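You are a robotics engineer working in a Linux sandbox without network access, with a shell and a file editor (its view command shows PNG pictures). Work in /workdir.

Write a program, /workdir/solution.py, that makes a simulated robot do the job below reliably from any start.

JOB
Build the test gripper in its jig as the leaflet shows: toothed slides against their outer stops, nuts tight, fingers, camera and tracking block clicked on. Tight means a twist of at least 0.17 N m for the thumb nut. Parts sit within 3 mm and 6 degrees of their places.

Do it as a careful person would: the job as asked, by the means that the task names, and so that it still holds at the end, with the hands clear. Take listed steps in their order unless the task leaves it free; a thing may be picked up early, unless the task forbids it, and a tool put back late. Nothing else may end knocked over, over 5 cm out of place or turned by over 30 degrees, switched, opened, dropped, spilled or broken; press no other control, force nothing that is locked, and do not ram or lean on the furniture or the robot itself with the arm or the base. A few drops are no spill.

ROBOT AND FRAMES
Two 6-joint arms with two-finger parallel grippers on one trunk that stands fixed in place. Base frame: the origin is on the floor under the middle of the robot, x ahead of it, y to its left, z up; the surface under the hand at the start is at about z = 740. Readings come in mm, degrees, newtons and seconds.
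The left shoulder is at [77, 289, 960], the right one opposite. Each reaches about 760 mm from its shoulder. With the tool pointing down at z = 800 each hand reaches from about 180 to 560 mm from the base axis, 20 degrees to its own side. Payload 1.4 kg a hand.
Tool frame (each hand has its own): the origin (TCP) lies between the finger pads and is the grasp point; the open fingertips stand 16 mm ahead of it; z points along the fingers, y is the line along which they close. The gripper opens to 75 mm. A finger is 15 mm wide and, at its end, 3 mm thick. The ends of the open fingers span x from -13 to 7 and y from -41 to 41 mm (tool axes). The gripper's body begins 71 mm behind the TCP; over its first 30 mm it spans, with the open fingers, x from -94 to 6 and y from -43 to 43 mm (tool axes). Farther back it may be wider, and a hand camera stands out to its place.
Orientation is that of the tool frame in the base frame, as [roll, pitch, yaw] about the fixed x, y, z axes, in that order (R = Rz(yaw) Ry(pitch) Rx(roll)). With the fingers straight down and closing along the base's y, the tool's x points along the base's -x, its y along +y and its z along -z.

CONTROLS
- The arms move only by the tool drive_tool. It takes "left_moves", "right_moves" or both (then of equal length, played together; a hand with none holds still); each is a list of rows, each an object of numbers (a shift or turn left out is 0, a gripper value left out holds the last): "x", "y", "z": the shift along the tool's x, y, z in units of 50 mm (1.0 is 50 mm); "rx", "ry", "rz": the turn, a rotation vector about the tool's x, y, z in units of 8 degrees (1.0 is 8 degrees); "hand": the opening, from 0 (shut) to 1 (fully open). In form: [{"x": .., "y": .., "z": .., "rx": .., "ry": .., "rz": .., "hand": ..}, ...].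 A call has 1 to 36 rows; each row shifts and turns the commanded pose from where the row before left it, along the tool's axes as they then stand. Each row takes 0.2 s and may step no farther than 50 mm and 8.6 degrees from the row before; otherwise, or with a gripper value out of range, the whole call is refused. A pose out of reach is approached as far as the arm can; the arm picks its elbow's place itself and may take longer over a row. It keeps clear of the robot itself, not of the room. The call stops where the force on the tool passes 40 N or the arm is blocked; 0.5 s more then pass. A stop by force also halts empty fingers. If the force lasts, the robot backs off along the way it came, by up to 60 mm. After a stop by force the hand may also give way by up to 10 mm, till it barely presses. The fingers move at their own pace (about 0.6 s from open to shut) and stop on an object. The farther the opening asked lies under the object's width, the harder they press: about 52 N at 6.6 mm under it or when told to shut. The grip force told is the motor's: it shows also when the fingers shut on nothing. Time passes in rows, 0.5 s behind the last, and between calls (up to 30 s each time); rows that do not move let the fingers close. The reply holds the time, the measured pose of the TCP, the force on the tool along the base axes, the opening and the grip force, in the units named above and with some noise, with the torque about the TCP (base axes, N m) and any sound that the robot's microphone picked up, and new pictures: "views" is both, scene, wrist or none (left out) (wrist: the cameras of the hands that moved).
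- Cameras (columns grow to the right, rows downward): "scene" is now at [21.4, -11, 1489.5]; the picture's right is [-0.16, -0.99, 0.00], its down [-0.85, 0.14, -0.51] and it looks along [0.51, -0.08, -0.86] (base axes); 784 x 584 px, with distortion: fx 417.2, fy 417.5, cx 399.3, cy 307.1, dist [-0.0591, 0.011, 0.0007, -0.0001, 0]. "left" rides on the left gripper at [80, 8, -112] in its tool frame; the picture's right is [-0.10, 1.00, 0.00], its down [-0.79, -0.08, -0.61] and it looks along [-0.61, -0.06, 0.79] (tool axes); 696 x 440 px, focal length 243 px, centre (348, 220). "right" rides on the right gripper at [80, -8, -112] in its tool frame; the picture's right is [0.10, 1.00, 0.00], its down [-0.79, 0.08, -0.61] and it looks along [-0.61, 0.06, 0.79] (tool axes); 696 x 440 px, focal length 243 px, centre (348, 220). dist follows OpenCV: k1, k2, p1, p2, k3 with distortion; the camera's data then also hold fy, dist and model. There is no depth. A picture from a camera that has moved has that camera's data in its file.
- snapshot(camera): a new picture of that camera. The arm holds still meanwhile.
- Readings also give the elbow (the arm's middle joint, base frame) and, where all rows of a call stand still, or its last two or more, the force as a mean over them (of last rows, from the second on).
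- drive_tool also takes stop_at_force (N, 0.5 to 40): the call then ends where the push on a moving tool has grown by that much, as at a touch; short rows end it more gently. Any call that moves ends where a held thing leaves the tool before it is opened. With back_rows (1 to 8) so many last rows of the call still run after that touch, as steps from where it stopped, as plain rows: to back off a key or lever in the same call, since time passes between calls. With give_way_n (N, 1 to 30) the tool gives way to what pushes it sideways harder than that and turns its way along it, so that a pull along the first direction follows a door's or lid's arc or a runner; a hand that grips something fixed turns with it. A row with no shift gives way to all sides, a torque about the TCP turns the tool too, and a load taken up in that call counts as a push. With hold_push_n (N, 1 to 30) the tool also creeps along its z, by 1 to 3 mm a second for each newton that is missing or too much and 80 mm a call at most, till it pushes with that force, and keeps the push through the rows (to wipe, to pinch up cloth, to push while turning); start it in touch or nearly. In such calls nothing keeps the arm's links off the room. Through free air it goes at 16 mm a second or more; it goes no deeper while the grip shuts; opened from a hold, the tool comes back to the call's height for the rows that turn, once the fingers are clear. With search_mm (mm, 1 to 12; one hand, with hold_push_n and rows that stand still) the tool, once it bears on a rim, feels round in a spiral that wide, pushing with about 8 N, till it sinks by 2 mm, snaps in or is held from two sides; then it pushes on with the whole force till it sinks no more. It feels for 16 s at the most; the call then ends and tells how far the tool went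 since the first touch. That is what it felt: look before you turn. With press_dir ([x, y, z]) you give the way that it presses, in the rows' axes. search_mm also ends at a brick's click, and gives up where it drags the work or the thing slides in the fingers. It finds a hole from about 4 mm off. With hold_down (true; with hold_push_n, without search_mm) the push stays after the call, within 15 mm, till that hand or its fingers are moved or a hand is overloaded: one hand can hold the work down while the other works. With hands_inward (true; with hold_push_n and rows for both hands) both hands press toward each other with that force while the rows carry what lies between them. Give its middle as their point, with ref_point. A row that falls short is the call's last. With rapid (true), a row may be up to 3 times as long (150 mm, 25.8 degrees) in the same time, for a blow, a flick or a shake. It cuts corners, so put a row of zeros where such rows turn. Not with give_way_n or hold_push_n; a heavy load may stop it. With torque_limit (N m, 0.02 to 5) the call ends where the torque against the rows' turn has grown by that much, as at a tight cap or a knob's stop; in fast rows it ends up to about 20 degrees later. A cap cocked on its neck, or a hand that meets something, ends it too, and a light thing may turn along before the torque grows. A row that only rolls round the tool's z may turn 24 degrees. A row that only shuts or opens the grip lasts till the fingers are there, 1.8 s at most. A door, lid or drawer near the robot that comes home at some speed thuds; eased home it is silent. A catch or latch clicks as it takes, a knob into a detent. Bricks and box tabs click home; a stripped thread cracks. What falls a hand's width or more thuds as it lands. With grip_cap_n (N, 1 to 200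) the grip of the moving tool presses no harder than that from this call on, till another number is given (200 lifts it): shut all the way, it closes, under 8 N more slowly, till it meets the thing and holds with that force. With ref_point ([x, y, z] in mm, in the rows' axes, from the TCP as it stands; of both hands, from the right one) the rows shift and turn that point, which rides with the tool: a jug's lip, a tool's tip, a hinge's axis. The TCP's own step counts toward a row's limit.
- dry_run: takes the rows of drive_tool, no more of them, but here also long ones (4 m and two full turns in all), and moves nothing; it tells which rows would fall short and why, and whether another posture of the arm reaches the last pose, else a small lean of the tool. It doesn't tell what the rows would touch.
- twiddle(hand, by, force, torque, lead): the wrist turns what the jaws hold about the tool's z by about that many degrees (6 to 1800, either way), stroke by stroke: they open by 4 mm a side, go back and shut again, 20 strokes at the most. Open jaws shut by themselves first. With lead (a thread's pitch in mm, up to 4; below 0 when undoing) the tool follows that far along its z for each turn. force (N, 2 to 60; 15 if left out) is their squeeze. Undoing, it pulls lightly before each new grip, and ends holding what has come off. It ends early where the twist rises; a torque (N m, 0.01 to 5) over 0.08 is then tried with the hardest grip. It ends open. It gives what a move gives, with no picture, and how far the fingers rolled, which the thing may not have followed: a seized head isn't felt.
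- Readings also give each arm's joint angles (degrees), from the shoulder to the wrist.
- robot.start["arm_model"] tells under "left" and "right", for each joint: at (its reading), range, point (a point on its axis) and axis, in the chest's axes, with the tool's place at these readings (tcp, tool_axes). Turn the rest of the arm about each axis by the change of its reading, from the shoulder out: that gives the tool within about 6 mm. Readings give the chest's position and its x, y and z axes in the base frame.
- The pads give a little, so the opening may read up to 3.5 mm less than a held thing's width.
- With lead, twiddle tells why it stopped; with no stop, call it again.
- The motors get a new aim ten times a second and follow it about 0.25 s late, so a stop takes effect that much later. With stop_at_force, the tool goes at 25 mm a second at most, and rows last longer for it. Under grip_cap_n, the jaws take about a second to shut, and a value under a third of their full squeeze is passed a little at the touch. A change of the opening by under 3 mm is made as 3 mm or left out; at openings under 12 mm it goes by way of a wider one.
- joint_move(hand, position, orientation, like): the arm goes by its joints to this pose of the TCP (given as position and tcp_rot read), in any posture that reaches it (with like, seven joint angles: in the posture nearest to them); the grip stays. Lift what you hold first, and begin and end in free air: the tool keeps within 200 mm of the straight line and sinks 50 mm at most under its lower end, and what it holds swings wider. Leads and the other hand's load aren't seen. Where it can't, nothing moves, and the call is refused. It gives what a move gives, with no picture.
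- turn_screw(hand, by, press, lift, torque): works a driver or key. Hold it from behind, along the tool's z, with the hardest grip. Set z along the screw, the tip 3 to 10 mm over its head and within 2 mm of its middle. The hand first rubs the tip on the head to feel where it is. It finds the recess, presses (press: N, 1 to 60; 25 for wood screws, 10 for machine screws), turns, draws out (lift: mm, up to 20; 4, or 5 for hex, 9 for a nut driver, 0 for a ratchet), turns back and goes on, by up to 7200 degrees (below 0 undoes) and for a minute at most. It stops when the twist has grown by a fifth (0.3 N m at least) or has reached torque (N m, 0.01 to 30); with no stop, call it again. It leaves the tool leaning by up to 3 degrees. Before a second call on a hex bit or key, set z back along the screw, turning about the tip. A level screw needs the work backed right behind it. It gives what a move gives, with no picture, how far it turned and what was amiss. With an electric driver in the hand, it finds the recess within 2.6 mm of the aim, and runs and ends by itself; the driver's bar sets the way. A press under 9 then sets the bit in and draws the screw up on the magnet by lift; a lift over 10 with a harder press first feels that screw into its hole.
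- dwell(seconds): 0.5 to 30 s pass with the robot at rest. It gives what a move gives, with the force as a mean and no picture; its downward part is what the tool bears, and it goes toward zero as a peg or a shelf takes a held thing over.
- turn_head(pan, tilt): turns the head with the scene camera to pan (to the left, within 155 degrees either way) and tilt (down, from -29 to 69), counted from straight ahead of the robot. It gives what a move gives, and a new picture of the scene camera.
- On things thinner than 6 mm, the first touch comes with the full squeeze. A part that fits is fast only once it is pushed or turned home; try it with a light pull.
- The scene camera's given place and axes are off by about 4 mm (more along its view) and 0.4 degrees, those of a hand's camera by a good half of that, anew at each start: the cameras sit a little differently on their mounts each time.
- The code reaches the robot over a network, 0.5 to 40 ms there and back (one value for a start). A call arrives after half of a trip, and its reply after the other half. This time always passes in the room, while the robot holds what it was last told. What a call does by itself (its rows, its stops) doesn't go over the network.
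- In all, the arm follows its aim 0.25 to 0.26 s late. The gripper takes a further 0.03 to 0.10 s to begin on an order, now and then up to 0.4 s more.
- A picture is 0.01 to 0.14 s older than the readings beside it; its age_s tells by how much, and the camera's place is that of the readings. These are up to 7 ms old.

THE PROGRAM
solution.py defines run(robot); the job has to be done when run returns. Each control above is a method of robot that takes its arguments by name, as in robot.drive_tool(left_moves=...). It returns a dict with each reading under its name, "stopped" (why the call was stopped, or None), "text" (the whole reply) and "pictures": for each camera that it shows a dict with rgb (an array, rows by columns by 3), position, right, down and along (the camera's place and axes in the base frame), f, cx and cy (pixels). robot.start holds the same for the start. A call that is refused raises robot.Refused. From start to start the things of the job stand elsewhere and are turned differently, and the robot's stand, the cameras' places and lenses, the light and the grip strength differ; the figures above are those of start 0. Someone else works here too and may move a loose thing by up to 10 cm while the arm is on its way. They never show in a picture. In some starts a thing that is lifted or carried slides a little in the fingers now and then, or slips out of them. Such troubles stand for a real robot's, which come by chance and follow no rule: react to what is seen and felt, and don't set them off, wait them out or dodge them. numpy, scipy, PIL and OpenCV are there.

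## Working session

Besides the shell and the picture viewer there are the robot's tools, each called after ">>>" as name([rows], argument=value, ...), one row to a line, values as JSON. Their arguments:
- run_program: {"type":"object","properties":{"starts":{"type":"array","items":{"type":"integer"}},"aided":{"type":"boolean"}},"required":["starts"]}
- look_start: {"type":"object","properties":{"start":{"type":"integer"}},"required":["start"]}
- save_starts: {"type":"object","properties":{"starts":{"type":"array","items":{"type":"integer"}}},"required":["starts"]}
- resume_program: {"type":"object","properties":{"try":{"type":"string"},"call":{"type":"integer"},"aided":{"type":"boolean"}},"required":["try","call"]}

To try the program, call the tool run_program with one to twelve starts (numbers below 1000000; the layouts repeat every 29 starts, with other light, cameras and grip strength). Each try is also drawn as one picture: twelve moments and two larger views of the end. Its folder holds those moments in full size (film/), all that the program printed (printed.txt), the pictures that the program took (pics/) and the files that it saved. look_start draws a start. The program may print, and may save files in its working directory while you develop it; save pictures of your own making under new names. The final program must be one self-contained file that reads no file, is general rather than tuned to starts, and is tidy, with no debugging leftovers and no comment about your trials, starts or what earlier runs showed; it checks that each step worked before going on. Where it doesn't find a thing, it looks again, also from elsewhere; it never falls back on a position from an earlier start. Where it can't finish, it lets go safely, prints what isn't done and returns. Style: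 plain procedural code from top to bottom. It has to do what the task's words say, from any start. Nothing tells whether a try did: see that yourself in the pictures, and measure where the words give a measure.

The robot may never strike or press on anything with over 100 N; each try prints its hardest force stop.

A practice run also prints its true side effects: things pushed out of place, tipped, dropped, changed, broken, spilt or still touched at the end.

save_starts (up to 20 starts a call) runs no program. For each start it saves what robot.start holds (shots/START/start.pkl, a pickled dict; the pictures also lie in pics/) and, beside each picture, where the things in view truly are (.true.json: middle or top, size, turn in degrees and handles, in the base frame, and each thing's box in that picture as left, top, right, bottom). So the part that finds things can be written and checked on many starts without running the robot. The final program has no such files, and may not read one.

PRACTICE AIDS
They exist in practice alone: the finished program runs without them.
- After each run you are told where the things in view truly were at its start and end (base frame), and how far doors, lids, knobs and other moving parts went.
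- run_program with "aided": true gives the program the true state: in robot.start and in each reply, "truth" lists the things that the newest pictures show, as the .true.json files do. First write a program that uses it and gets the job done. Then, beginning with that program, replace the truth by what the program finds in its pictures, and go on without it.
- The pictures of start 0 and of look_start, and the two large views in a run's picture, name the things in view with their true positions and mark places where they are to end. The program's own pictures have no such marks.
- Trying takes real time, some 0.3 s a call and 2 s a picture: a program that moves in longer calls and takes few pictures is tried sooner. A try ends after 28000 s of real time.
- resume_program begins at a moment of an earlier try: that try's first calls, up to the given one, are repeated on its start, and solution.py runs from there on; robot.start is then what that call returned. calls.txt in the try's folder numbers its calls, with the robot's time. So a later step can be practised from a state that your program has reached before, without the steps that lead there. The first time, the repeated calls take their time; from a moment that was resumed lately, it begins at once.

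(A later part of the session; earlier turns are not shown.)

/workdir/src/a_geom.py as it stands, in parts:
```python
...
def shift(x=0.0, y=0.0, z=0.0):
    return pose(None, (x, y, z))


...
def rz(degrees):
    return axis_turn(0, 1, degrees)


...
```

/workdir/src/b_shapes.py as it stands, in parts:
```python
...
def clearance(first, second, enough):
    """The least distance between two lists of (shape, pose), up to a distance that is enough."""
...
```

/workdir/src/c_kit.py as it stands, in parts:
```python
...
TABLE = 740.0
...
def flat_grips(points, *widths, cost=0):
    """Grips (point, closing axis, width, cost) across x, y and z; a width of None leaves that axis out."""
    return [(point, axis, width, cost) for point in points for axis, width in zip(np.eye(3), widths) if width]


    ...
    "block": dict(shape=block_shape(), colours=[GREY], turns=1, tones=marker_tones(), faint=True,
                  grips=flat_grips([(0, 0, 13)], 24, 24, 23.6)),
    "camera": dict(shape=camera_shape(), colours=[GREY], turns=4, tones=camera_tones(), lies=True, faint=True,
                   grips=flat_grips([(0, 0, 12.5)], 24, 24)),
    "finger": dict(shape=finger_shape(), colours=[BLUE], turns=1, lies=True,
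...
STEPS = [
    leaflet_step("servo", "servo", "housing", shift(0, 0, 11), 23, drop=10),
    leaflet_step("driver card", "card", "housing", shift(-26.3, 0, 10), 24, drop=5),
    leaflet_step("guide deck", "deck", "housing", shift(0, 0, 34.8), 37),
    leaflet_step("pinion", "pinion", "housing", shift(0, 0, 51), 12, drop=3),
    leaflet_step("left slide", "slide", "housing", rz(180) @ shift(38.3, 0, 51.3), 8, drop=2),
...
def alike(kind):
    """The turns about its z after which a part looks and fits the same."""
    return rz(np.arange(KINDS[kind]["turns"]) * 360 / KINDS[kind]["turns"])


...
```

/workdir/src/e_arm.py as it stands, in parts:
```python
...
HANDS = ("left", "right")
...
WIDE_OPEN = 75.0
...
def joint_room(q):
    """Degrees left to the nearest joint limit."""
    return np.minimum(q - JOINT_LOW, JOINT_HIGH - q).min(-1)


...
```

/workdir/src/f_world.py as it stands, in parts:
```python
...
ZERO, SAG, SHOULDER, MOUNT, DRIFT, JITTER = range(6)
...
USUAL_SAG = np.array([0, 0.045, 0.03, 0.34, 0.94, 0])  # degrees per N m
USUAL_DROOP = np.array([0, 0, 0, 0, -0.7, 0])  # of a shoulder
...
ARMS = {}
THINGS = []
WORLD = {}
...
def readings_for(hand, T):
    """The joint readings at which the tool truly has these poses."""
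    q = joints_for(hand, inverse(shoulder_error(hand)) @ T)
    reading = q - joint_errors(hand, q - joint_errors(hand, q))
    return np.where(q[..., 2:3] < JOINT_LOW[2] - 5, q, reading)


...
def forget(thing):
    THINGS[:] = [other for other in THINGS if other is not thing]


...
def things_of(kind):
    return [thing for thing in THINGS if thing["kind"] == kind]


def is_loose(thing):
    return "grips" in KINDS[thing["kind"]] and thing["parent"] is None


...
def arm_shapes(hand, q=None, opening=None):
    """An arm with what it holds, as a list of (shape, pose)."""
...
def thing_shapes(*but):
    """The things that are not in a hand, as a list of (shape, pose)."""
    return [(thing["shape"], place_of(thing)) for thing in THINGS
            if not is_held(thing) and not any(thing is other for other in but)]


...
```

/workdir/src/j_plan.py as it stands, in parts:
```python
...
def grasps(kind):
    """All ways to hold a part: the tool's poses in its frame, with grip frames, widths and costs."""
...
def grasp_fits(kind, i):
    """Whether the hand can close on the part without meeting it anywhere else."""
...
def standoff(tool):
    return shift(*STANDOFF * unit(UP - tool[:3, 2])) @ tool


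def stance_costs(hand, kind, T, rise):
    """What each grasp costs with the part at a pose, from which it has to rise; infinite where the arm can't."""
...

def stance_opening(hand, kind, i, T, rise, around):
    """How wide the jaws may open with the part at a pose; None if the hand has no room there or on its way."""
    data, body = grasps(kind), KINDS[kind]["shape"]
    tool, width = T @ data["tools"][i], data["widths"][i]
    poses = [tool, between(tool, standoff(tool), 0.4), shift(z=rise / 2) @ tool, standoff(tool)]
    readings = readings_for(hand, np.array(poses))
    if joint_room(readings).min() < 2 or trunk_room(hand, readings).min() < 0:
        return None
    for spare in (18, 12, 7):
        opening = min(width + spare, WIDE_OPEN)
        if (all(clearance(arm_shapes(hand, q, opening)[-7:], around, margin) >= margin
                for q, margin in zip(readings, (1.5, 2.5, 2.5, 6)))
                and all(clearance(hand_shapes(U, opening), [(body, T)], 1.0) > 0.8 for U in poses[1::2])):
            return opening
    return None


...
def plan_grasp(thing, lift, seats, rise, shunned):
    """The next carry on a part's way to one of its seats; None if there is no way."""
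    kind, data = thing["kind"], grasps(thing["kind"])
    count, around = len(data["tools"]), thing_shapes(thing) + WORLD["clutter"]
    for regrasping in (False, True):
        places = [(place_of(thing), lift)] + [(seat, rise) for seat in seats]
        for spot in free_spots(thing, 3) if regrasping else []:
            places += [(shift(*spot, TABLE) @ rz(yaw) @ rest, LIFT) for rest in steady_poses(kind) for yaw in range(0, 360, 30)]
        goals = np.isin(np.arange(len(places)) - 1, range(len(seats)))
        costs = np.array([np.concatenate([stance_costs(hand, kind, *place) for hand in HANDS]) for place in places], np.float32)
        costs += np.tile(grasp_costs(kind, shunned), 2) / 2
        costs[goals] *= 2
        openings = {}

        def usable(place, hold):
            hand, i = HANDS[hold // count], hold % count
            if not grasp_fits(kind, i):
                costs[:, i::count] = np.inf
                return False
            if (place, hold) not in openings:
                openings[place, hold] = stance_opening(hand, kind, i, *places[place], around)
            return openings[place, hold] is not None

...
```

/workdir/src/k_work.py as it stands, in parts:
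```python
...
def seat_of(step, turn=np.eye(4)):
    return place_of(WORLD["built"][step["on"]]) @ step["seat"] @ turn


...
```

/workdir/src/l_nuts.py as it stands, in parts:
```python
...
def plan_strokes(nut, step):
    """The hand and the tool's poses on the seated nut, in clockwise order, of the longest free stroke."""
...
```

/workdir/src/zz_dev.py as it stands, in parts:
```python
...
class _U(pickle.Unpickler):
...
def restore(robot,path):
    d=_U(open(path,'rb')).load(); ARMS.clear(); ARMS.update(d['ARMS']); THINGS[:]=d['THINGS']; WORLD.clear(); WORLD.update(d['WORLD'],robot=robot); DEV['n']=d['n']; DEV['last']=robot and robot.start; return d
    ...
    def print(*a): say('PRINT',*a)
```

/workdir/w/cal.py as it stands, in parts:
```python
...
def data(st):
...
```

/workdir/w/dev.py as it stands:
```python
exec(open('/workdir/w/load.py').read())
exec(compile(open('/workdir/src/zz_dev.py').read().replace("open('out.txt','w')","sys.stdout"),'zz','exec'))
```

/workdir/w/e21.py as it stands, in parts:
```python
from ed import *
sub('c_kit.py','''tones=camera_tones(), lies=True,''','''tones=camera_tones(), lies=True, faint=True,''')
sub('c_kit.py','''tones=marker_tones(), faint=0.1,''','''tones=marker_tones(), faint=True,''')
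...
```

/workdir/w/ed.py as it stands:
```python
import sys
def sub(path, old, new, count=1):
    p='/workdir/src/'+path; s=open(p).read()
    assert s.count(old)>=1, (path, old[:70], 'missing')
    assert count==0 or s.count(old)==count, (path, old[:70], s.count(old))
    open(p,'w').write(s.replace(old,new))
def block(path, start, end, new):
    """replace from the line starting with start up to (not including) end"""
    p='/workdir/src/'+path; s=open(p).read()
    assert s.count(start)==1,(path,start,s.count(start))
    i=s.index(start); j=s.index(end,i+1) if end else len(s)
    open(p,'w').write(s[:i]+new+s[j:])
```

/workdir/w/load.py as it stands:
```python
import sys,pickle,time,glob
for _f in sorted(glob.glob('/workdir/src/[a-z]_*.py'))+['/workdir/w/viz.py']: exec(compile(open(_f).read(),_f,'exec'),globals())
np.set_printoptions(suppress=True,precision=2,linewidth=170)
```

```bash
cd /workdir && cat > w/q4.py <<'E'
exec(open('/workdir/w/dev.py').read())
restore(None,'runs/053_start54/ck_s10.pkl')
step=STEPS[10]; th=things_of('camera')[0]
seat=seat_of(step); around=thing_shapes(th)+WORLD['clutter']; data=grasps('camera')
names=[t['kind'] for t in THINGS if t is not th]
for h in HANDS:
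  for i in range(len(data['tools'])):
    T=seat@data['tools'][i]
    if T[2,2]>0.1 or not grasp_fits('camera',i): continue
    q=readings_for(h,np.array([T,shift(z=35)@T,standoff(T)]))
    if joint_room(q).min()<-3 or i%4 not in (0,2): continue
    sh=arm_shapes(h,q[0],31)
    cl=[(round(clearance(sh,[a],6),1),n) for a,n in zip(around,names)]
    print(h,i,'z',T[:3,2],'x',T[:3,0],q[0].round(),joint_room(q).round(),[c for c in cl if c[0]<3])
E
python3 w/q4.py | cut -c1-200; grep -a "wrist camera plan.*seat" runs/05[03]_start*/out.txt | cut -c5-16,50-200 | sed 's/grip.*lean//' | head -30
```

```text
left 180 z [ 1.   -0.01  0.  ] x [ 0. -0. -1.] [ 53.  84.  58. -60. 144.   1.] [28. 30. 25.] [(-10.7, 'table'), (-4.1, 'deck'), (-3.2, 'cover'), (-0.9, 'slide')]
left 182 z [ 1.   -0.01  0.  ] x [ 0. -0. -1.] [ 54.  83.  60. -61. 145.   1.] [27. 29. 24.] [(-10.7, 'table'), (-2.8, 'deck'), (-1.7, 'cover'), (1.8, 'slide')]
left 184 z [ 0.99 -0.01 -0.17] x [-0.17  0.   -0.99] [ 53.  77.  59. -39. 143.  13.] [35. 35. 33.] [(-11.7, 'table'), (2.2, 'housing'), (-4.8, 'deck'), (-3.4, 'cover'), (-1.6, 'slide')]
left 186 z [ 0.99 -0.01 -0.17] x [-0.17  0.   -0.99] [ 53.  76.  61. -40. 143.  13.] [35. 35. 33.] [(-12.4, 'table'), (-2.9, 'deck'), (-3.2, 'cover'), (1.1, 'slide')]
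left 188 z [ 0.94 -0.01 -0.34] x [-0.34  0.   -0.94] [ 51.  76.  52. -16. 139.  23.] [28. 28. 37.] [(-11.1, 'table'), (0.4, 'housing'), (-5.1, 'deck'), (-3.3, 'cover'), (-2.1, 'slide')]
left 190 z [ 0.94 -0.01 -0.34] x [-0.34  0.   -0.94] [ 52.  74.  55. -17. 139.  23.] [31. 31. 37.] [(-8.8, 'table'), (2.8, 'housing'), (-2.8, 'deck'), (-3.4, 'cover'), (0.6, 'slide')]
left 192 z [ 0.87 -0.01 -0.5 ] x [-0.5   0.   -0.87] [ 50.  80.  34.   9. 133.  30.] [10.  9. 21.] [(-1.0, 'housing'), (-5.1, 'deck'), (-3.3, 'cover'), (-2.2, 'slide')]
left 194 z [ 0.87 -0.01 -0.5 ] x [-0.5   0.   -0.87] [ 50.  77.  39.   7. 133.  31.] [15. 13. 24.] [(2.5, 'housing'), (-2.4, 'deck'), (-3.3, 'cover'), (0.5, 'slide')]
left 324 z [-0.01 -1.    0.  ] x [ 0. -0. -1.] [ 29.  91.  43. -52.  30.   0.] [19. 25. 25.] [(-11.1, 'table'), (-8.7, 'jig'), (-6.1, 'housing'), (-14.9, 'deck'), (-10.6, 'servo'), (-14.8, 'cover'), (
left 326 z [-0.01 -1.    0.  ] x [ 0. -0. -1.] [ 28.  89.  46. -53.  29.   0.] [22. 27. 25.] [(-11.1, 'table'), (-6.5, 'jig'), (-10.5, 'housing'), (-15.0, 'deck'), (-6.9, 'servo'), (-13.7, 'cover'), (
left 328 z [-0.01 -0.99 -0.17] x [ 0.01  0.17 -0.99] [ 30.  83.  45. -26.  32. -17.] [21. 24. 28.] [(-11.9, 'table'), (-8.3, 'jig'), (-10.1, 'housing'), (-11.0, 'deck'), (-8.5, 'servo'), (-14.1, 'cove
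left 330 z [-0.01 -0.99 -0.17] x [ 0.01  0.17 -0.99] [ 29.  82.  47. -27.  32. -18.] [23. 26. 28.] [(-12.2, 'table'), (-9.3, 'jig'), (-10.4, 'housing'), (-10.0, 'deck'), (-1.5, 'servo'), (-12.0, 'cove
left 332 z [-0.01 -0.94 -0.34] x [ 0.01  0.34 -0.94] [ 31.  84.  32.   2.  37. -30.] [ 8.  8. 19.] [(-10.8, 'table'), (-12.5, 'jig'), (-10.7, 'housing'), (-5.1, 'deck'), (-3.8, 'servo'), (-12.9, 'cove
left 334 z [-0.01 -0.94 -0.34] x [ 0.01  0.34 -0.94] [ 30.  82.  36.   1.  37. -31.] [12. 12. 21.] [(-8.4, 'table'), (-8.0, 'jig'), (-10.7, 'housing'), (-5.1, 'deck'), (-0.9, 'servo'), (-11.1, 'cover'
right 180 z [ 1.   -0.01  0.  ] x [ 0. -0. -1.] [ 24.  67. 109. -83. 116.  -1.] [5. 9. 3.] [(-10.7, 'table'), (-4.1, 'deck'), (-3.2, 'cover'), (-0.9, 'slide')]
right 182 z [ 1.   -0.01  0.  ] x [ 0. -0. -1.] [ 24.  66. 111. -84. 116.  -1.] [4. 7. 1.] [(-10.7, 'table'), (-2.8, 'deck'), (-1.7, 'cover'), (1.8, 'slide')]
right 184 z [ 0.99 -0.01 -0.17] x [-0.17  0.   -0.99] [ 23.  59. 110. -66. 115.   3.] [22. 27. 22.] [(-11.7, 'table'), (2.2, 'housing'), (-4.8, 'deck'), (-3.4, 'cover'), (-1.6, 'slide')]
right 186 z [ 0.99 -0.01 -0.17] x [-0.17  0.   -0.99] [ 24.  58. 112. -67. 115.   3.] [21. 26. 21.] [(-12.4, 'table'), (-2.9, 'deck'), (-3.2, 'cover'), (1.1, 'slide')]
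right 188 z [ 0.94 -0.01 -0.34] x [-0.34  0.   -0.94] [ 22.  53. 108. -47. 113.   7.] [41. 41. 35.] [(-11.1, 'table'), (0.4, 'housing'), (-5.1, 'deck'), (-3.3, 'cover'), (-2.1, 'slide')]
right 190 z [ 0.94 -0.01 -0.34] x [-0.34  0.   -0.94] [ 23.  52. 110. -47. 113.   7.] [40. 39. 33.] [(-8.7, 'table'), (2.8, 'housing'), (-2.8, 'deck'), (-3.4, 'cover'), (0.6, 'slide')]
right 192 z [ 0.87 -0.01 -0.5 ] x [-0.5   0.   -0.87] [ 22.  50. 102. -27. 110.  10.] [48. 48. 43.] [(-1.0, 'housing'), (-5.1, 'deck'), (-3.3, 'cover'), (-2.2, 'slide')]
right 194 z [ 0.87 -0.01 -0.5 ] x [-0.5   0.   -0.87] [ 22.  49. 103. -27. 111.  10.] [47. 47. 41.] [(2.5, 'housing'), (-2.4, 'deck'), (-3.3, 'cover'), (0.5, 'slide')]
right 196 z [ 0.77 -0.01 -0.64] x [-0.64  0.   -0.77] [ 21.  50.  92.  -7. 108.  12.] [58. 59. 54.] [(-2.0, 'housing'), (-3.4, 'deck'), (-3.2, 'cover'), (-2.1, 'slide')]
right 198 z [ 0.77 -0.01 -0.64] x [-0.64  0.   -0.77] [ 21.  49.  94.  -7. 108.  12.] [56. 57. 52.] [(2.5, 'housing'), (-1.7, 'deck'), (-3.4, 'cover'), (0.6, 'slide')]
right 200 z [ 0.65 -0.01 -0.76] x [-0.76  0.01 -0.65] [ 20.  53.  78.  13. 104.  14.] [54. 53. 58.] [(-2.6, 'housing'), (-3.4, 'deck'), (-3.3, 'cover'), (-0.5, 'slide')]
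right 202 z [ 0.65 -0.01 -0.76] x [-0.76  0.01 -0.65] [ 20.  52.  80.  13. 104.  14.] [56. 54. 59.] [(2.8, 'housing'), (-1.7, 'deck'), (-1.5, 'cover'), (1.0, 'slide')]
right 204 z [ 0.5  -0.01 -0.86] x [-0.86  0.01 -0.5 ] [ 18.  61.  60.  34. 101.  15.] [36. 33. 38.] [(-2.7, 'housing'), (-2.6, 'deck'), (-3.1, 'cover'), (-0.6, 'slide')]
right 206 z [ 0.5  -0.01 -0.86] x [-0.86  0.01 -0.5 ] [ 19.  59.  61.  34. 101.  15.] [37. 34. 39.] [(-1.3, 'deck'), (-1.5, 'cover'), (2.1, 'slide')]
/050_start10amera plan right seat cost 39.4 w 24 42 42  60 q [ 23.  53.  87.   7.  37. -51.]
/050_start11amera plan right seat cost 44.1 w 24 42 42  60 q [ 10.  46.  98.  13.  30. -68.]
/050_start11amera plan right seat cost 45.1 w 24 42 42  40 q [  8.  49.  95.  25.  49. 101.]
/050_start20amera plan right seat cost 39.5 w 24 42 42  60 q [ 11.  50.  90.  24.  32. -69.]
/050_start21camera plan right seat cost 38.7 w 24 42 42  40 q [  9.  54.  85.  36.  51. 101.]
/050_start21camera plan right seat cost 37.2 w 24 42 42  40 q [ 16.  49.  81.  38.  52. -69.]
/050_start22amera plan right seat cost 38.5 w 24 42 42  40 q [  7.  53.  89.  32.  47. 100.]
/050_start23amera plan right seat cost 38.4 w 24 42 42  40 q [ 1. 54. 87. 39. 48. 93.]
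/050_start24amera plan right seat cost 39.3 w 24 42 42  60 q [ 17.  49.  93.  11.  34. -55.]
/050_start26amera plan right seat cost 39.4 w 24 42 42  60 q [ 21.  50.  92.   2.  33. -48.]
/050_start8/mera plan right seat cost 38.7 w 24 42 42  40 q [ 2. 59. 74. 41. 50. 94.]
/050_start9/mera plan right seat cost 38.8 w 24 42 42  40 q [ 2. 53. 88. 38. 50. 94.]
/053_start29camera plan right seat cost 39.4 w 24 42 42  40 q [ 1. 59. 74. 42. 49. 95.]
/053_start30camera plan right seat cost 42.4 w 24 42 42  60 q [ 15.  49.  93.  11.  31. -58.]
/053_start31camera plan right seat cost 38.5 w 24 42 42  40 q [ 1. 58. 77. 38. 48. 92.]
/053_start32camera plan right seat cost 40.0 w 24 42 42  50 q [ 7. 54. 94. 21. 41. 99.]
/053_start33camera plan right seat cost 39.4 w 24 42 42  60 q [ 10.  49.  92.  21.  30. -68.]
/053_start34camera plan right seat cost 42.5 w 24 42 42  60 q [ 14.  56.  78.  18.  31. -61.]
/053_start36camera plan right seat cost 42.4 w 24 42 42  60 q [ 22.  52.  89.   5.  36. -47.]
/053_start36camera plan right seat cost 61.9 w 24 42 42  60 q [ 22.  52.  89.   4.  36. -47.]
/053_start36camera plan right seat cost 84.4 w 24 42 42  60 q [ 22.  52.  89.   4.  36. -47.]
/053_start36camera plan right seat cost 106.9 w 24 42 42  60 q [ 22.  52.  89.   4.  36. -47.]
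/053_start36camera plan right seat cost 129.4 w 24 42 42  60 q [ 22.  52.  89.   4.  36. -47.]
/053_start41camera plan right seat cost 39.4 w 24 42 42  60 q [  4.  50.  89.  34.  31. -79.]
/053_start41camera plan right seat cost 62.0 w 24 42 42  60 q [  4.  50.  89.  34.  30. -79.]
/053_start41camera plan right seat cost 40.0 w 24 42 42  50 q [-0. 58. 86. 37. 40. 93.]
/053_start56camera plan right seat cost 39.5 w 24 42 42  60 q [ 32.  48.  99. -10.  44. -38.]
/053_start57camera plan right seat cost 39.5 w 24 42 42  60 q [ 10.  51.  90.  24.  30. -71.]
/053_start57camera plan right seat cost 38.6 w 24 42 42  40 q [ 8. 54. 86. 35. 49. 99.]
```

```bash
cd /workdir && cat > w/seats.py <<'E'
"""seats.py : cheapest usable grasp at each seat, for jig places x arm errors"""
exec(open('/workdir/w/dev.py').read())
import json
from collections import Counter
jigs=Counter()
for k in range(29):
    for t in json.load(open(f'shots/{k}/pics/000_scene.true.json'))['things']:
        if t['name']=='driver card': jigs[round(t['centre'][0]-70),round(t['centre'][1]+194)]+=1
print(sorted(jigs.items()))
errs={h:[] for h in HANDS}
for rd in sorted(glob.glob('runs/053_start*')):
    restore(None,rd+'/ck_s9.pkl')
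    for h in HANDS: errs[h].append(ARMS[h]['errors'].copy())
for h in HANDS: print(h,[(round(e[0,3],1),round(e[2,0])) for e in errs[h]])
restore(None,'runs/053_start29/ck_s15.pkl')
for t in list(THINGS):
    if t['kind'] in('rack',) or is_loose(t): forget(t)
WORLD['clutter']=[]
base={h:ARMS[h]['errors'].copy() for h in HANDS}
def set_err(off):
    for h in HANDS:
        e=np.zeros((6,6)); e[SAG]=USUAL_SAG; e[SHOULDER]=USUAL_DROOP; e[0,3]=off; e[2,0]=3.9*off-2; e[2,2]=-1.2*off; ARMS[h]['errors']=e
jig=things_of('jig')[0]; ALL=list(THINGS); built=WORLD['built']
places=eval(sys.argv[1]); offs=eval(sys.argv[2]); steps=eval(sys.argv[3]) if len(sys.argv)>3 else range(15)
for xy in places:
    jig['pose']=shift(*xy,TABLE)@rz(-90)
    for off in offs:
        set_err(off); row=[]
        for s in steps:
            step=STEPS[s]; kind=step['kind']
            later=[built[x['label']] for x in STEPS[s:]]
            around=thing_shapes(*later); best=(np.inf,'')
            for seat in shift(z=step['drop'])@seat_of(step,alike(kind)[:1 if kind in('nut','camera','pinion') else 2]):
                rise=step['entry']+25-step['drop']
                for h in HANDS:
                    c=stance_costs(h,kind,seat,rise)+grasps(kind)['costs']/2
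                    for i in np.argsort(c)[:np.isfinite(c).sum()]:
                        if c[i]>=best[0]: break
                        if grasp_fits(kind,i):
                            o=stance_opening(h,kind,i,seat,rise,around)
                            if o: best=(c[i],h[0]+('' if o-grasps(kind)['widths'][i]>8 else '*')); break
            if kind=='nut':
                try: nut=built[step['label']]; THINGS[:]=[t for t in ALL if not any(t is u for u in later[1:])]; n=len(plan_strokes(nut,step)[1])
                except Trouble: n=0
                THINGS[:]=ALL; best=(best[0],best[1]+f'/{n}')
            row.append(f"{kind[:4]} {best[0]:.0f}{best[1]}")
        print(xy,off,' '.join(row),flush=True)
E
time python3 w/seats.py "[(595,-70),(545,130)]" "[-7,-3.5,7]"
```

```text
[((445, 130), 1), ((495, -120), 1), ((495, -70), 3), ((495, -20), 9), ((495, 30), 2), ((495, 80), 5), ((545, -70), 4), ((545, -20), 1), ((545, 30), 1), ((545, 80), 1), ((595, -70), 1)]
left [(-0.7, -1), (2.2, 9), (-3.5, -11), (2.8, 10), (0.4, 3), (4.5, 21), (-2.3, -9), (-3.2, -13), (-0.8, -1), (7.2, 29), (-2.2, -8), (-1.9, -8)]
right [(3.6, 14), (0.1, 3), (5.6, 23), (2.8, 12), (-0.7, -3), (3.4, 11), (-2.5, -8), (-1.0, 0), (-1.2, -2), (-3.5, -16), (-1.2, 0), (-2.5, -8)]
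(595, -70) -7 serv 5r card 9r deck 3r pini 8r slid 7r slid 6r cove 3r nut 5r/9 nut 3r/16 bloc inf came inf fing 6r fing 6r tip 5r tip 4r
(595, -70) -3.5 serv 4r card 6r deck 3r pini 6r slid 7r slid 5r cove 3r nut 4r/10 nut 3r/16 bloc inf came inf fing 6r fing 5r tip 4r tip 4r
(595, -70) 7 serv 4r card 4r deck 3r pini 5r slid 5r slid 4r cove 2r nut 3r*/11 nut 1r*/17 bloc 10l came 7r fing 5r fing 4r tip 4r tip 3r
(545, 130) -7 serv 3l card 3l deck 3l pini 4l slid 4l slid 5l cove 1l nut 3l/14 nut 1l/18 bloc 16l came 18r fing 3l fing 4l tip 2l tip 3l
(545, 130) -3.5 serv 3l card 3l deck 3l pini 4l slid 4l slid 4l cove 1l nut 3l*/14 nut 1l/18 bloc 5l came 11r fing 3l fing 3l tip 2l tip 2l
(545, 130) 7 serv 1l card 2l deck 1l pini 2l slid 2l slid 3l cove 1l nut 1l/15 nut 0l/18 bloc 0l came 4l fing 1l fing 2l tip 1l tip 1l
real	0m11.652s
user	0m11.794s
sys	0m0.052s
```

```bash
cd /workdir/w && cat > e23.py <<'E'
from ed import *
sub('c_kit.py','''grips=flat_grips([(0, 0, 13)], 24, 24, 23.6)),''','''grips=flat_grips([(0, 0, 13)], 24, 24, 23.6) + flat_grips([(0, 0, 19.5)], 24, 24, cost=8)),''')
sub('c_kit.py','''grips=flat_grips([(0, 0, 12.5)], 24, 24)),''','''grips=flat_grips([(0, 0, 12.5)], 24, 24) + flat_grips([(0, 0, 19)], 24, 24, cost=8)),''')
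E
python3 e23.py; cd ..; python3 w/seats.py "[(595,-70),(545,130)]" "[-7,-3.5,0]" "[9,10]" | tail -6; sed -i 's/for spare in (18, 12, 7):/for spare in (18, 12, 7, 4):/' src/j_plan.py;  python3 w/seats.py "[(595,-70),(545,130)]" "[-7,-3.5,0]" "[9,10]" | tail -6; sed -i 's/for spare in (18, 12, 7, 4):/for spare in (18, 12, 7):/' src/j_plan.py
```

```text
(595, -70) -7 bloc inf came inf
(595, -70) -3.5 bloc inf came inf
(595, -70) 0 bloc 51l came inf
(545, 130) -7 bloc 16l came 18r
(545, 130) -3.5 bloc 5l came 11r
(545, 130) 0 bloc 2l came 8r
(595, -70) -7 bloc inf came inf
(595, -70) -3.5 bloc inf came inf
(595, -70) 0 bloc 51l came inf
(545, 130) -7 bloc 16l came 18r
(545, 130) -3.5 bloc 5l came 11r
(545, 130) 0 bloc 2l came 8r
```

```bash
cd /workdir/w && cat > e24.py <<'E'
from ed import *
sub('j_plan.py','''def stance_opening(hand, kind, i, T, rise, around):
    """How wide the jaws may open with the part at a pose; None if the hand has no room there or on its way."""''','''def stance_opening(hand, kind, i, T, rise, around, narrow=False):
    """How wide the jaws may open with the part at a pose; None if the hand has no room there or on its way.
    If it may be narrow, they need no more room than just to let go."""''')
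sub('j_plan.py','''    for spare in (18, 12, 7):
        opening = min(width + spare, WIDE_OPEN)
''','''    for spare in (18, 12, 7) + (3,) * narrow:
        opening, margins = min(width + spare, WIDE_OPEN), (1.5, 2.5, 2.5, 6) if spare > 3 else (0.1, 0.1, 0.1, 4)
''')
sub('j_plan.py','''zip(readings, (1.5, 2.5, 2.5, 6)))''','''zip(readings, margins))''')
sub('j_plan.py','''    for regrasping in (False, True):
''','''    for regrasping, narrow in ((False, False), (True, False), (True, True)):
''')
sub('j_plan.py','''stance_opening(hand, kind, i, *places[place], around)''','''stance_opening(hand, kind, i, *places[place], around, narrow and bool(goals[place]))''')
E
python3 e24.py; cd ..; sed -i 's/o=stance_opening(h,kind,i,seat,rise,around)/o=stance_opening(h,kind,i,seat,rise,around,bool(os.environ.get("N")))/; s/best=(c\[i\],h\[0\]+(.*$/best=(c[i],h[0]+("" if o-grasps(kind)["widths"][i]>8 else "*" if o-grasps(kind)["widths"][i]>4 else "**")+(str((seat@grasps(kind)["tools"][i])[:3,2].round(2))+str(grasps(kind)["grips"][i][:3,3])+str(i%4) if os.environ.get("V") else "")); break/' w/seats.py; V=1 N=1 python3 w/seats.py "[(595,-70),(545,130)]" "[-9,-7,-3.5,0]" "[9,10]" | tail -8
```

```text
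(595, -70) -9 bloc inf came 10r**[ 0.64 -0.   -0.76][ 0.  0. 19.]3
(595, -70) -7 bloc 50l**[ 0.64 -0.   -0.76][ 0.   0.  19.5]3 came 10r**[ 0.64 -0.   -0.76][ 0.  0. 19.]3
(595, -70) -3.5 bloc 21l**[ 0.64 -0.   -0.76][ 0.   0.  19.5]3 came 8r**[ 0.5  -0.   -0.87][ 0.  0. 19.]1
(595, -70) 0 bloc 15l**[ 0.64 -0.   -0.76][ 0.   0.  19.5]3 came 7r**[ 0.5  -0.   -0.87][ 0.  0. 19.]1
(545, 130) -9 bloc 6l**[ 0.5  -0.   -0.87][ 0.   0.  19.5]1 came 9l**[ 0.5  -0.   -0.87][ 0.  0. 19.]1
(545, 130) -7 bloc 5l**[ 0.34 -0.   -0.94][ 0.  0. 13.]3 came 8l**[ 0.5  -0.   -0.87][ 0.  0. 19.]1
(545, 130) -3.5 bloc 4l**[ 0.34 -0.   -0.94][ 0.  0. 13.]3 came 7l**[ 0.5  -0.   -0.87][ 0.  0. 19.]1
(545, 130) 0 bloc 2l[ 0.   -0.17 -0.98][ 0.  0. 13.]0 came 6l**[ 0.5  -0.   -0.87][ 0.  0. 19.]1
```

```bash
cd /workdir && cat rs; grep -a "CHECKPOINT s\(9\|10\) " runs/053_start54/out.txt; awk '/CHECKPOINT s9/{f=1} /CHECKPOINT s10/{f=0} f' runs/053_start54/out.txt | grep -a "plan\|RAKE\|PRINT" | cut -c1-200;  awk '/CHECKPOINT s9/{f=1} /CHECKPOINT s10/{f=0} f' runs/053_start30/out.txt | grep -av "look" | cut -c1-150 | head -70
```

```text
#!/bin/bash
# rs RUNDIR step : dev build that resumes from a checkpoint
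cd /workdir; (echo "CK='/workdir/runs/$1/ck_s$2.pkl'; FIRST=$2"; cat x/res.py) > x/_r.py; ./build.sh x/_r.py; grep "CHECKPOINT s$2 " runs/$1/out.txt
[752 t1382 r1170] CHECKPOINT s9 call 752
[868 t1607 r1346] CHECKPOINT s10 call 868
[754 t1387 r1183] RAKE block [721.01 -85.6  751.93] right [-22.5  -38.97   0.  ] [ 14.31  82.32  34.84  21.04  88.8  100.71]
[767 t1431 r1209] tracking block plan right SLANT cost 21.2 w 24.0 42.0 None grip [ 0.  0. 13.] tcp [ 9.66 -2.05 18.08] lean 55 q [ 10.  79.  42.  11.  68. -19.]
[786 t1469 r1233] tracking block plan right regrasp cost 113.5 w 24.0 42.0 42.0 grip [ 0.  0. 13.] tcp [11.69  0.    5.15] lean 50 q [ 34.  41. 122. -26.  71. -19.]
[805 t1508 r1252] tracking block plan left regrasp cost 63.4 w 24.0 42.0 42.0 grip [ 0.  0. 13.] tcp [-7.85  0.    1.31] lean 50 q [ 29.  53.  85.  37.  42. -92.]
[823 t1542 r1268] tracking block plan left seat cost 50.3 w 24.0 42.0 42.0 grip [ 0.  0. 13.] tcp [-7.68  0.   15.7 ] lean 60 q [ 19.  67.  56.  21.  37. -56.]
[868 t1607 r1346] PRINT The tracking block is in place.
[584 t1120 r996] CHECKPOINT s9 call 584
[586 t1125 r1002] tracking block plan right regrasp cost 51.3 w 24.0 42.0 42.0 grip [ 0.  0. 13.] tcp [-7.62  0.   10.13] lean 10 q [ 45.  46.  91.  3
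[591 t1138 r1006]   at grasp: miss [ 0.01 -0.96  0.04 -0.1  -0.04 -0.08] lag [-0.12 -0.27 -0.14  0.15 -0.36 -0.34]
[592 t1139 r1007]   width 23.3 24.0 54.7 [ 0.44 -0.39 -0.01  0.18  0.19  0.4 ]
[594 t1141 r1009]   in hand True [-0.14 -0.07  0.47 -0.24 -0.03 -0.22] [0.52 0.2  0.35 0.69 0.83 0.71]
[601 t1153 r1015]   set down True [-0.17 -0.45  3.01 -0.99 -0.06  0.22]
[601 t1153 r1016] tracking block plan left seat cost 39.5 w 24.0 42.0 42.0 grip [ 0.  0. 13.] tcp [-7.68  0.   15.7 ] lean 60 q [  8.  48.  93.  24.  
[607 t1167 r1022]   at grasp: miss [-1.44  0.53  0.44  0.07 -0.22 -0.15] lag [-0.06 -0.26 -0.31  0.13  0.34  0.01]
[609 t1171 r1024]   at grasp: miss [-1.12  1.44 -0.46 -0.02  0.19 -0.15] lag [-0.2  -0.34 -0.02  0.03  0.25 -0.09]
[610 t1172 r1024]   width 23.3 24.0 55.6 [ 0.22  0.16  0.25  0.   -0.   -0.  ]
[612 t1174 r1026]   in hand None [-0.17 -0.02 -0.87  0.   -0.21 -0.  ] [0.85 0.38 0.59 1.06 1.55 1.06]
[617 t1185 r1033]   hover [0. 0.] [ 1.34  0.86 13.9   0.41  0.08  0.11] [ 0.17 -0.36 -0.16  0.27  0.49  0.11]
[619 t1187 r1035]   hover [0. 0.] [ 0.4  -1.57 13.44 -0.16 -0.05 -0.2 ] [ 0.17 -0.29 -0.13  0.36  0.34 -0.03]
[621 t1189 r1037]   hover [0. 0.] [ 0.23  1.31 13.69  0.17  0.22 -0.06] [ 0.19 -0.21 -0.29  0.4   0.4  -0.11]
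[623 t1192 r1039]   hover [0. 0.] [-0.72 -1.38 14.64 -0.12  0.24  0.23] [ 0.17 -0.46  0.06  0.2   0.46  0.1 ]
[625 t1193 r1041]    SLID block [-0.26  0.08 -2.52  0.09 -0.59  0.  ] 0.46 0.58
[625 t1193 r1041]    SLID block [-0.29  0.09 -2.53  0.08 -0.59 -0.  ] 0.46 0.58
[625 t1193 r1041]   dip [-0.83 -0.83  1.05  0.01 -0.42  0.29]
[627 t1194 r1043]   pushed 0 [-1.55 -1.21 -1.93 -0.06  0.76  0.2 ] [-3.3 -0.6  1.8]
[629 t1198 r1048]   pushed 6 [-2.19 -0.93 -1.74 -0.45  1.37  0.06] [ 1.2  0.8 -0.1]
[631 t1201 r1052]   pushed 14 [-0.87  0.17 -2.03 -0.1   1.95 -0.09] [-0.3  1.1 -0.1]
[633 t1204 r1057]   pushed 18 [-1.6   0.04 -2.27 -0.13  2.54 -0.05] [1.8 0.6 0.6]
[635 t1208 r1062]   pushed 22 [-3.84  0.6  -2.61 -0.    3.14 -0.02] [-1.  -0.3  0. ]
[637 t1212 r1068]   pushed 27 [-0.57  0.16 -2.27 -0.17  3.28  0.28] [-0.4  0.2  0.9]
[639 t1217 r1074]   pushed 32 [-2.63  0.89 -0.87  0.05  3.92  0.28] [-1.2 -1.   0.2]
[642 t1220 r1077]   hover [0. 0.] [-0.05  0.83 15.28  0.03 -0.04 -0.07] [ 0.15 -0.4  -0.26  0.63  0.5  -0.07]
[644 t1223 r1079]   hover [0. 0.] [ 0.04  1.33 13.33  0.03 -0.4   0.08] [ 0.09 -0.2  -0.42  0.53  0.36 -0.05]
[646 t1225 r1080]   hover [0. 0.] [-1.01 -0.86 14.44  0.19 -0.15  0.14] [ 0.01 -0.4  -0.07  0.29  0.33 -0.07]
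[648 t1227 r1082]   hover [0. 0.] [ 0.29  0.09 12.64 -0.04  0.12  0.1 ] [ 0.03 -0.3  -0.05  0.11  0.41  0.07]
[650 t1229 r1084]   dip [ 0.53  0.42  7.31  0.1  -0.43  0.12]
[652 t1232 r1089]   nudged [ 2.23  1.79  7.99  0.13 -0.91  0.  ]
[654 t1234 r1092]   hover [0.11 1.5 ] [-0.58 -0.2  15.7   0.01  0.09 -0.24] [ 0.11 -0.36 -0.25  0.45  0.45 -0.03]
[656 t1237 r1094]   hover [0.11 1.5 ] [-1.35 -0.45 14.5   0.03  0.05 -0.2 ] [ 0.12 -0.35 -0.36  0.81  0.42 -0.33]
[658 t1238 r1095]    SLID block [-1.62  0.02 -0.87  0.08  6.52 -0.04] 0.58 0.73
[658 t1238 r1095]   dip [-3.73 -0.11  1.95  0.02  6.44  0.24]
[660 t1240 r1097]   pushed 0 [-2.79  0.81 -0.94  0.06  1.57  0.39] [-2.   0.9  4.7]
[662 t1244 r1104]   pushed 6 [-2.04  0.66 -1.25  0.25  1.61  0.35] [-4.6  1.4  5.1]
[664 t1247 r1109]   pushed 14 [-2.92  0.82 -1.66  0.13  1.95  0.31] [-3.2  0.5  3.4]
[666 t1250 r1115]   pushed 18 [-3.1   0.6  -0.93  0.35  1.6   0.37] [-0.9  2.   5.5]
[668 t1254 r1122]   pushed 22 [-2.75  0.75 -1.38  0.56  1.76  0.35] [-0.7  1.6  5.5]
[670 t1258 r1130]   pushed 27 [-2.94  0.69 -1.12  0.06  1.76  0.3 ] [-2.7  0.1  3.2]
[672 t1262 r1138]   pushed 32 [-2.57  0.88 -2.61  0.75  2.28  0.25] [-2.5  2.1  3.7]
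[675 t1266 r1142]    SLID block [-0.87  0.01  1.74  0.07  3.43 -0.06] 0.39 0.73
[675 t1266 r1142]    SLID block [-0.85  0.01  1.75  0.06  3.39 -0.07] 0.39 0.73
[675 t1266 r1142]   hover [-0.11 -1.5 ] [-0.72  0.78 15.    0.17  3.14  0.37] [-0.03 -0.32 -0.06  0.08  0.31 -0.06]
[677 t1269 r1145]   hover [-0.11 -1.5 ] [ 2.83  0.51 15.18  0.19 -0.63 -0.16] [ 0.04 -0.38 -0.13  0.06  0.26  0.02]
[679 t1271 r1147]   hover [-0.11 -1.5 ] [ 1.27 -0.56 12.92 -0.14 -0.01  0.  ] [ 0.05 -0.35 -0.13  0.13  0.39  0.01]
[681 t1273 r1153]   dip [ 1.52  1.11 12.87 -0.29 -0.34  0.26]
[683 t1276 r1157]   nudged [ 1.87  2.06 12.87 -0.5  -0.48  0.31]
[685 t1278 r1159]   hover [ 1.2  -0.09] [-0.3   1.66 13.05  0.13 -0.   -0.03] [ 0.02 -0.29 -0.19  0.16  0.41 -0.12]
[687 t1280 r1161]   dip [ 0.38  2.39 11.41 -0.07 -0.17  0.26]
[689 t1283 r1165]   nudged [ 0.37  4.06 10.96 -0.03 -0.04  0.36]
[691 t1286 r1168]   hover [-1.2   0.09] [ 0.37 -3.74 12.38 -0.5  -0.19 -0.26] [ 0.03 -0.08 -0.35  0.77  0.26 -0.49]
[693 t1288 r1170]   hover [-1.2   0.09] [ 0.6  -0.14 15.57  0.09  0.05  0.14] [ 0.1  -0.24 -0.3   0.53  0.39 -0.13]
[695 t1290 r1172]   hover [-1.2   0.09] [ 0.33 -2.36 13.24 -0.18 -0.04 -0.36] [ 0.12 -0.08 -0.61  1.23  0.35 -0.64]
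[697 t1292 r1174]   dip [ 0.38  0.11 10.8  -0.   -0.27  0.22]
[699 t1295 r1179]   nudged [ 1.68  1.5  11.17  0.49 -0.45  0.16]
[701 t1298 r1181]   hover [0.22 2.99] [-3.26  1.09 14.6  -0.03  0.09  0.21] [ 0.12 -0.15 -0.55  1.04  0.51 -0.36]
[703 t1300 r1183]   hover [0.22 2.99] [-3.19 -0.54 13.73 -0.06  0.09  0.22] [ 0.13 -0.34 -0.17  0.5   0.58  0.04]
[705 t1301 r1185]   dip [-2.8   0.25  9.36  0.12 -0.01  0.22]
[707 t1305 r1188]   nudged [-4.05  1.85  8.51 -0.18  0.31  0.33]
[709 t1307 r1191]   hover [-0.22 -2.99] [ 3.65 -0.93 13.16  0.14 -0.12  0.08] [ 0.17 -0.41  0.24 -0.26  0.59  0.45]
[711 t1310 r1193]   hover [-0.22 -2.99] [ 3.01  0.96 15.35  0.06 -0.16  0.2 ] [ 0.13 -0.52  0.28 -0.6   0.49  0.76]
[713 t1312 r1195]   hover [-0.22 -2.99] [ 1.97  0.37 13.15 -0.08 -0.15 -0.15] [ 0.01 -0.18 -0.15  0.11  0.33  0.17]
[715 t1313 r1197]   dip [ 2.41  0.91 10.08  0.1  -0.16 -0.04]
[717 t1316 r1202]   nudged [ 2.86  2.77  9.86  1.08 -0.07 -0.11]
[719 t1319 r1205]   hover [1.31 1.41] [-0.78  0.57 16.19  0.01  0.01 -0.14] [ 0.05 -0.33 -0.22  0.46  0.32  0.02]
[721 t1322 r1208]   hover [1.31 1.41] [-1.61  1.01 13.34  0.1   0.3  -0.22] [ 0.09 -0.31 -0.36  0.88  0.51 -0.34]
[723 t1323 r1211]   dip [-1.24  2.1   8.66  0.08  0.25 -0.1 ]
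[725 t1326 r1216]   nudged [-2.24  3.8   9.33  0.04 -0.05  0.38]
```

```bash
cd /workdir && awk '/CHECKPOINT s9/{f=1} /CHECKPOINT s10/{f=0} f' runs/053_start30/out.txt | grep -av "look\|hover" | cut -c1-190 | tail -32; python3 w/v.py 53_30 tcp 45 623 625 639 660 672
```

```text
[725 t1326 r1216]   nudged [-2.24  3.8   9.33  0.04 -0.05  0.38]
[731 t1332 r1222]   dip [ 0.67 -0.49  8.5  -0.29  0.18  0.44]
[733 t1336 r1227]   nudged [ 0.18  0.8   9.1   0.25 -0.08  0.01]
[739 t1342 r1233]   dip [-1.49  0.56  9.54  0.19 -0.3   0.38]
[741 t1346 r1238]   nudged [-3.45  0.95  4.33  0.32  1.56 -0.25]
[743 t1347 r1241]   pushed 0 [-3.26  0.94  4.13  0.34  1.56 -0.17] [-2.8  3.6  8.6]
[745 t1351 r1249]   pushed 6 [-3.36  0.9   4.74  0.54  1.38 -0.08] [-2.5  2.5  6.9]
[747 t1354 r1256]   pushed 14 [-3.15  0.69  2.46  0.49  2.32  0.16] [-1.4  3.4  6.1]
[749 t1357 r1263]   pushed 18 [-3.42  0.59  3.14  0.29  1.83  0.12] [-2.6  2.4  7. ]
[751 t1361 r1271]   pushed 22 [-2.81  0.41  1.23  0.5   2.6   0.19] [-3.   2.4  7. ]
[753 t1365 r1279]   pushed 27 [-3.53  0.39  3.78  0.36  1.74  0.05] [-3.5  1.3  7.4]
[754 t1368 r1285]   TEXT stopped in row 10 (left hand): the arm was blocked (hand on something outside); the commanded pose is now the measured one ['stopped in row 10 (left hand): the arm w
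[756 t1368 r1287]   pushed 32 [-2.19  0.5   2.17  0.21  2.52  0.08] [ 2.7  1.  -0.6]
[757 t1370 r1289] PRINT Trouble: the tracking block does not go in.
[769 t1396 r1304]   recognise [358.   1. 750.] 707 [1] -> ('camera', array([-0.,  1.,  0.])) 2.6
[771 t1402 r1307]   search seat (0.2645526691476954, (0.5392491467576792, 0.9766666666666667), array([ 5.51, -3.6 ,  0.3 , -0.54,  1.87,  2.21]))
[771 t1402 r1310] tracking block plan left regrasp cost 55.9 w 24.0 42.0 42.0 grip [ 0.  0. 13.] tcp [ 0.   -6.8  21.78] lean 30 q [ 10.  25. 131.  11. 116.  72.]
[777 t1418 r1315]   at grasp: miss [ 1.53 -0.2  -0.23 -0.28 -0.08 -0.25] lag [-0.19 -0.32 -0.14  0.07 -0.46 -0.25]
[779 t1422 r1317]   at grasp: miss [-0.48 -0.95  0.91 -0.03 -0.03 -0.08] lag [-0.08 -0.34 -0.01 -0.11 -0.35 -0.08]
[780 t1423 r1317]   width 23.3 24.0 54.8 [-0.06 -0.31  0.36  0.11  0.09  0.  ]
[782 t1425 r1319]   in hand True [ 0.04 -1.31  1.04 -0.58  0.01  0.19] [0.25 0.6  0.4  0.56 0.6  0.77]
[789 t1438 r1324]   set down True [ 0.15 -0.02  0.86 -0.57  0.68 -0.4 ]
[789 t1438 r1324] tracking block plan left seat cost 28.2 w 24.0 42.0 42.0 grip [ 0.  0. 13.] tcp [-2.87  0.   20.62] lean 10 q [ 25.  53.  69.  52.  78. -60.]
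[794 t1446 r1327]   at grasp: miss [-0.76 -0.75  0.29  0.02 -0.35  0.  ] lag [-0.08 -0.53 -0.09  0.29 -0.27 -0.07]
[795 t1447 r1328]   width 23.3 24.0 55.0 [ 0.27 -0.34  0.1  -0.21  0.21 -0.1 ]
[797 t1449 r1330]   in hand True [-0.85  0.03  0.37 -0.07  0.46  0.05] [0.51 0.25 0.54 0.61 0.56 0.7 ]
[804 t1457 r1337]   dip [-0.92 -0.22  5.39 -0.03  0.57  0.05]
[806 t1458 r1339]   pushed 0 [-0.8  -0.17  2.8   0.04  0.42 -0.05] [-0.8  0.8  2.3]
[808 t1462 r1345]   pushed 6 [-0.9  -0.07  2.95  0.44  0.77 -0.03] [-1.   0.6  1.5]
[809 t1464 r1349]   TEXT None ['heard: snap']
[810 t1464 r1350]   pushed 14 [-1.41 -0.21  1.98  0.37  0.83 -0.12] [ 0.1 -0.2  2.2]
[813 t1468 r1355] PRINT The tracking block is in place.
```

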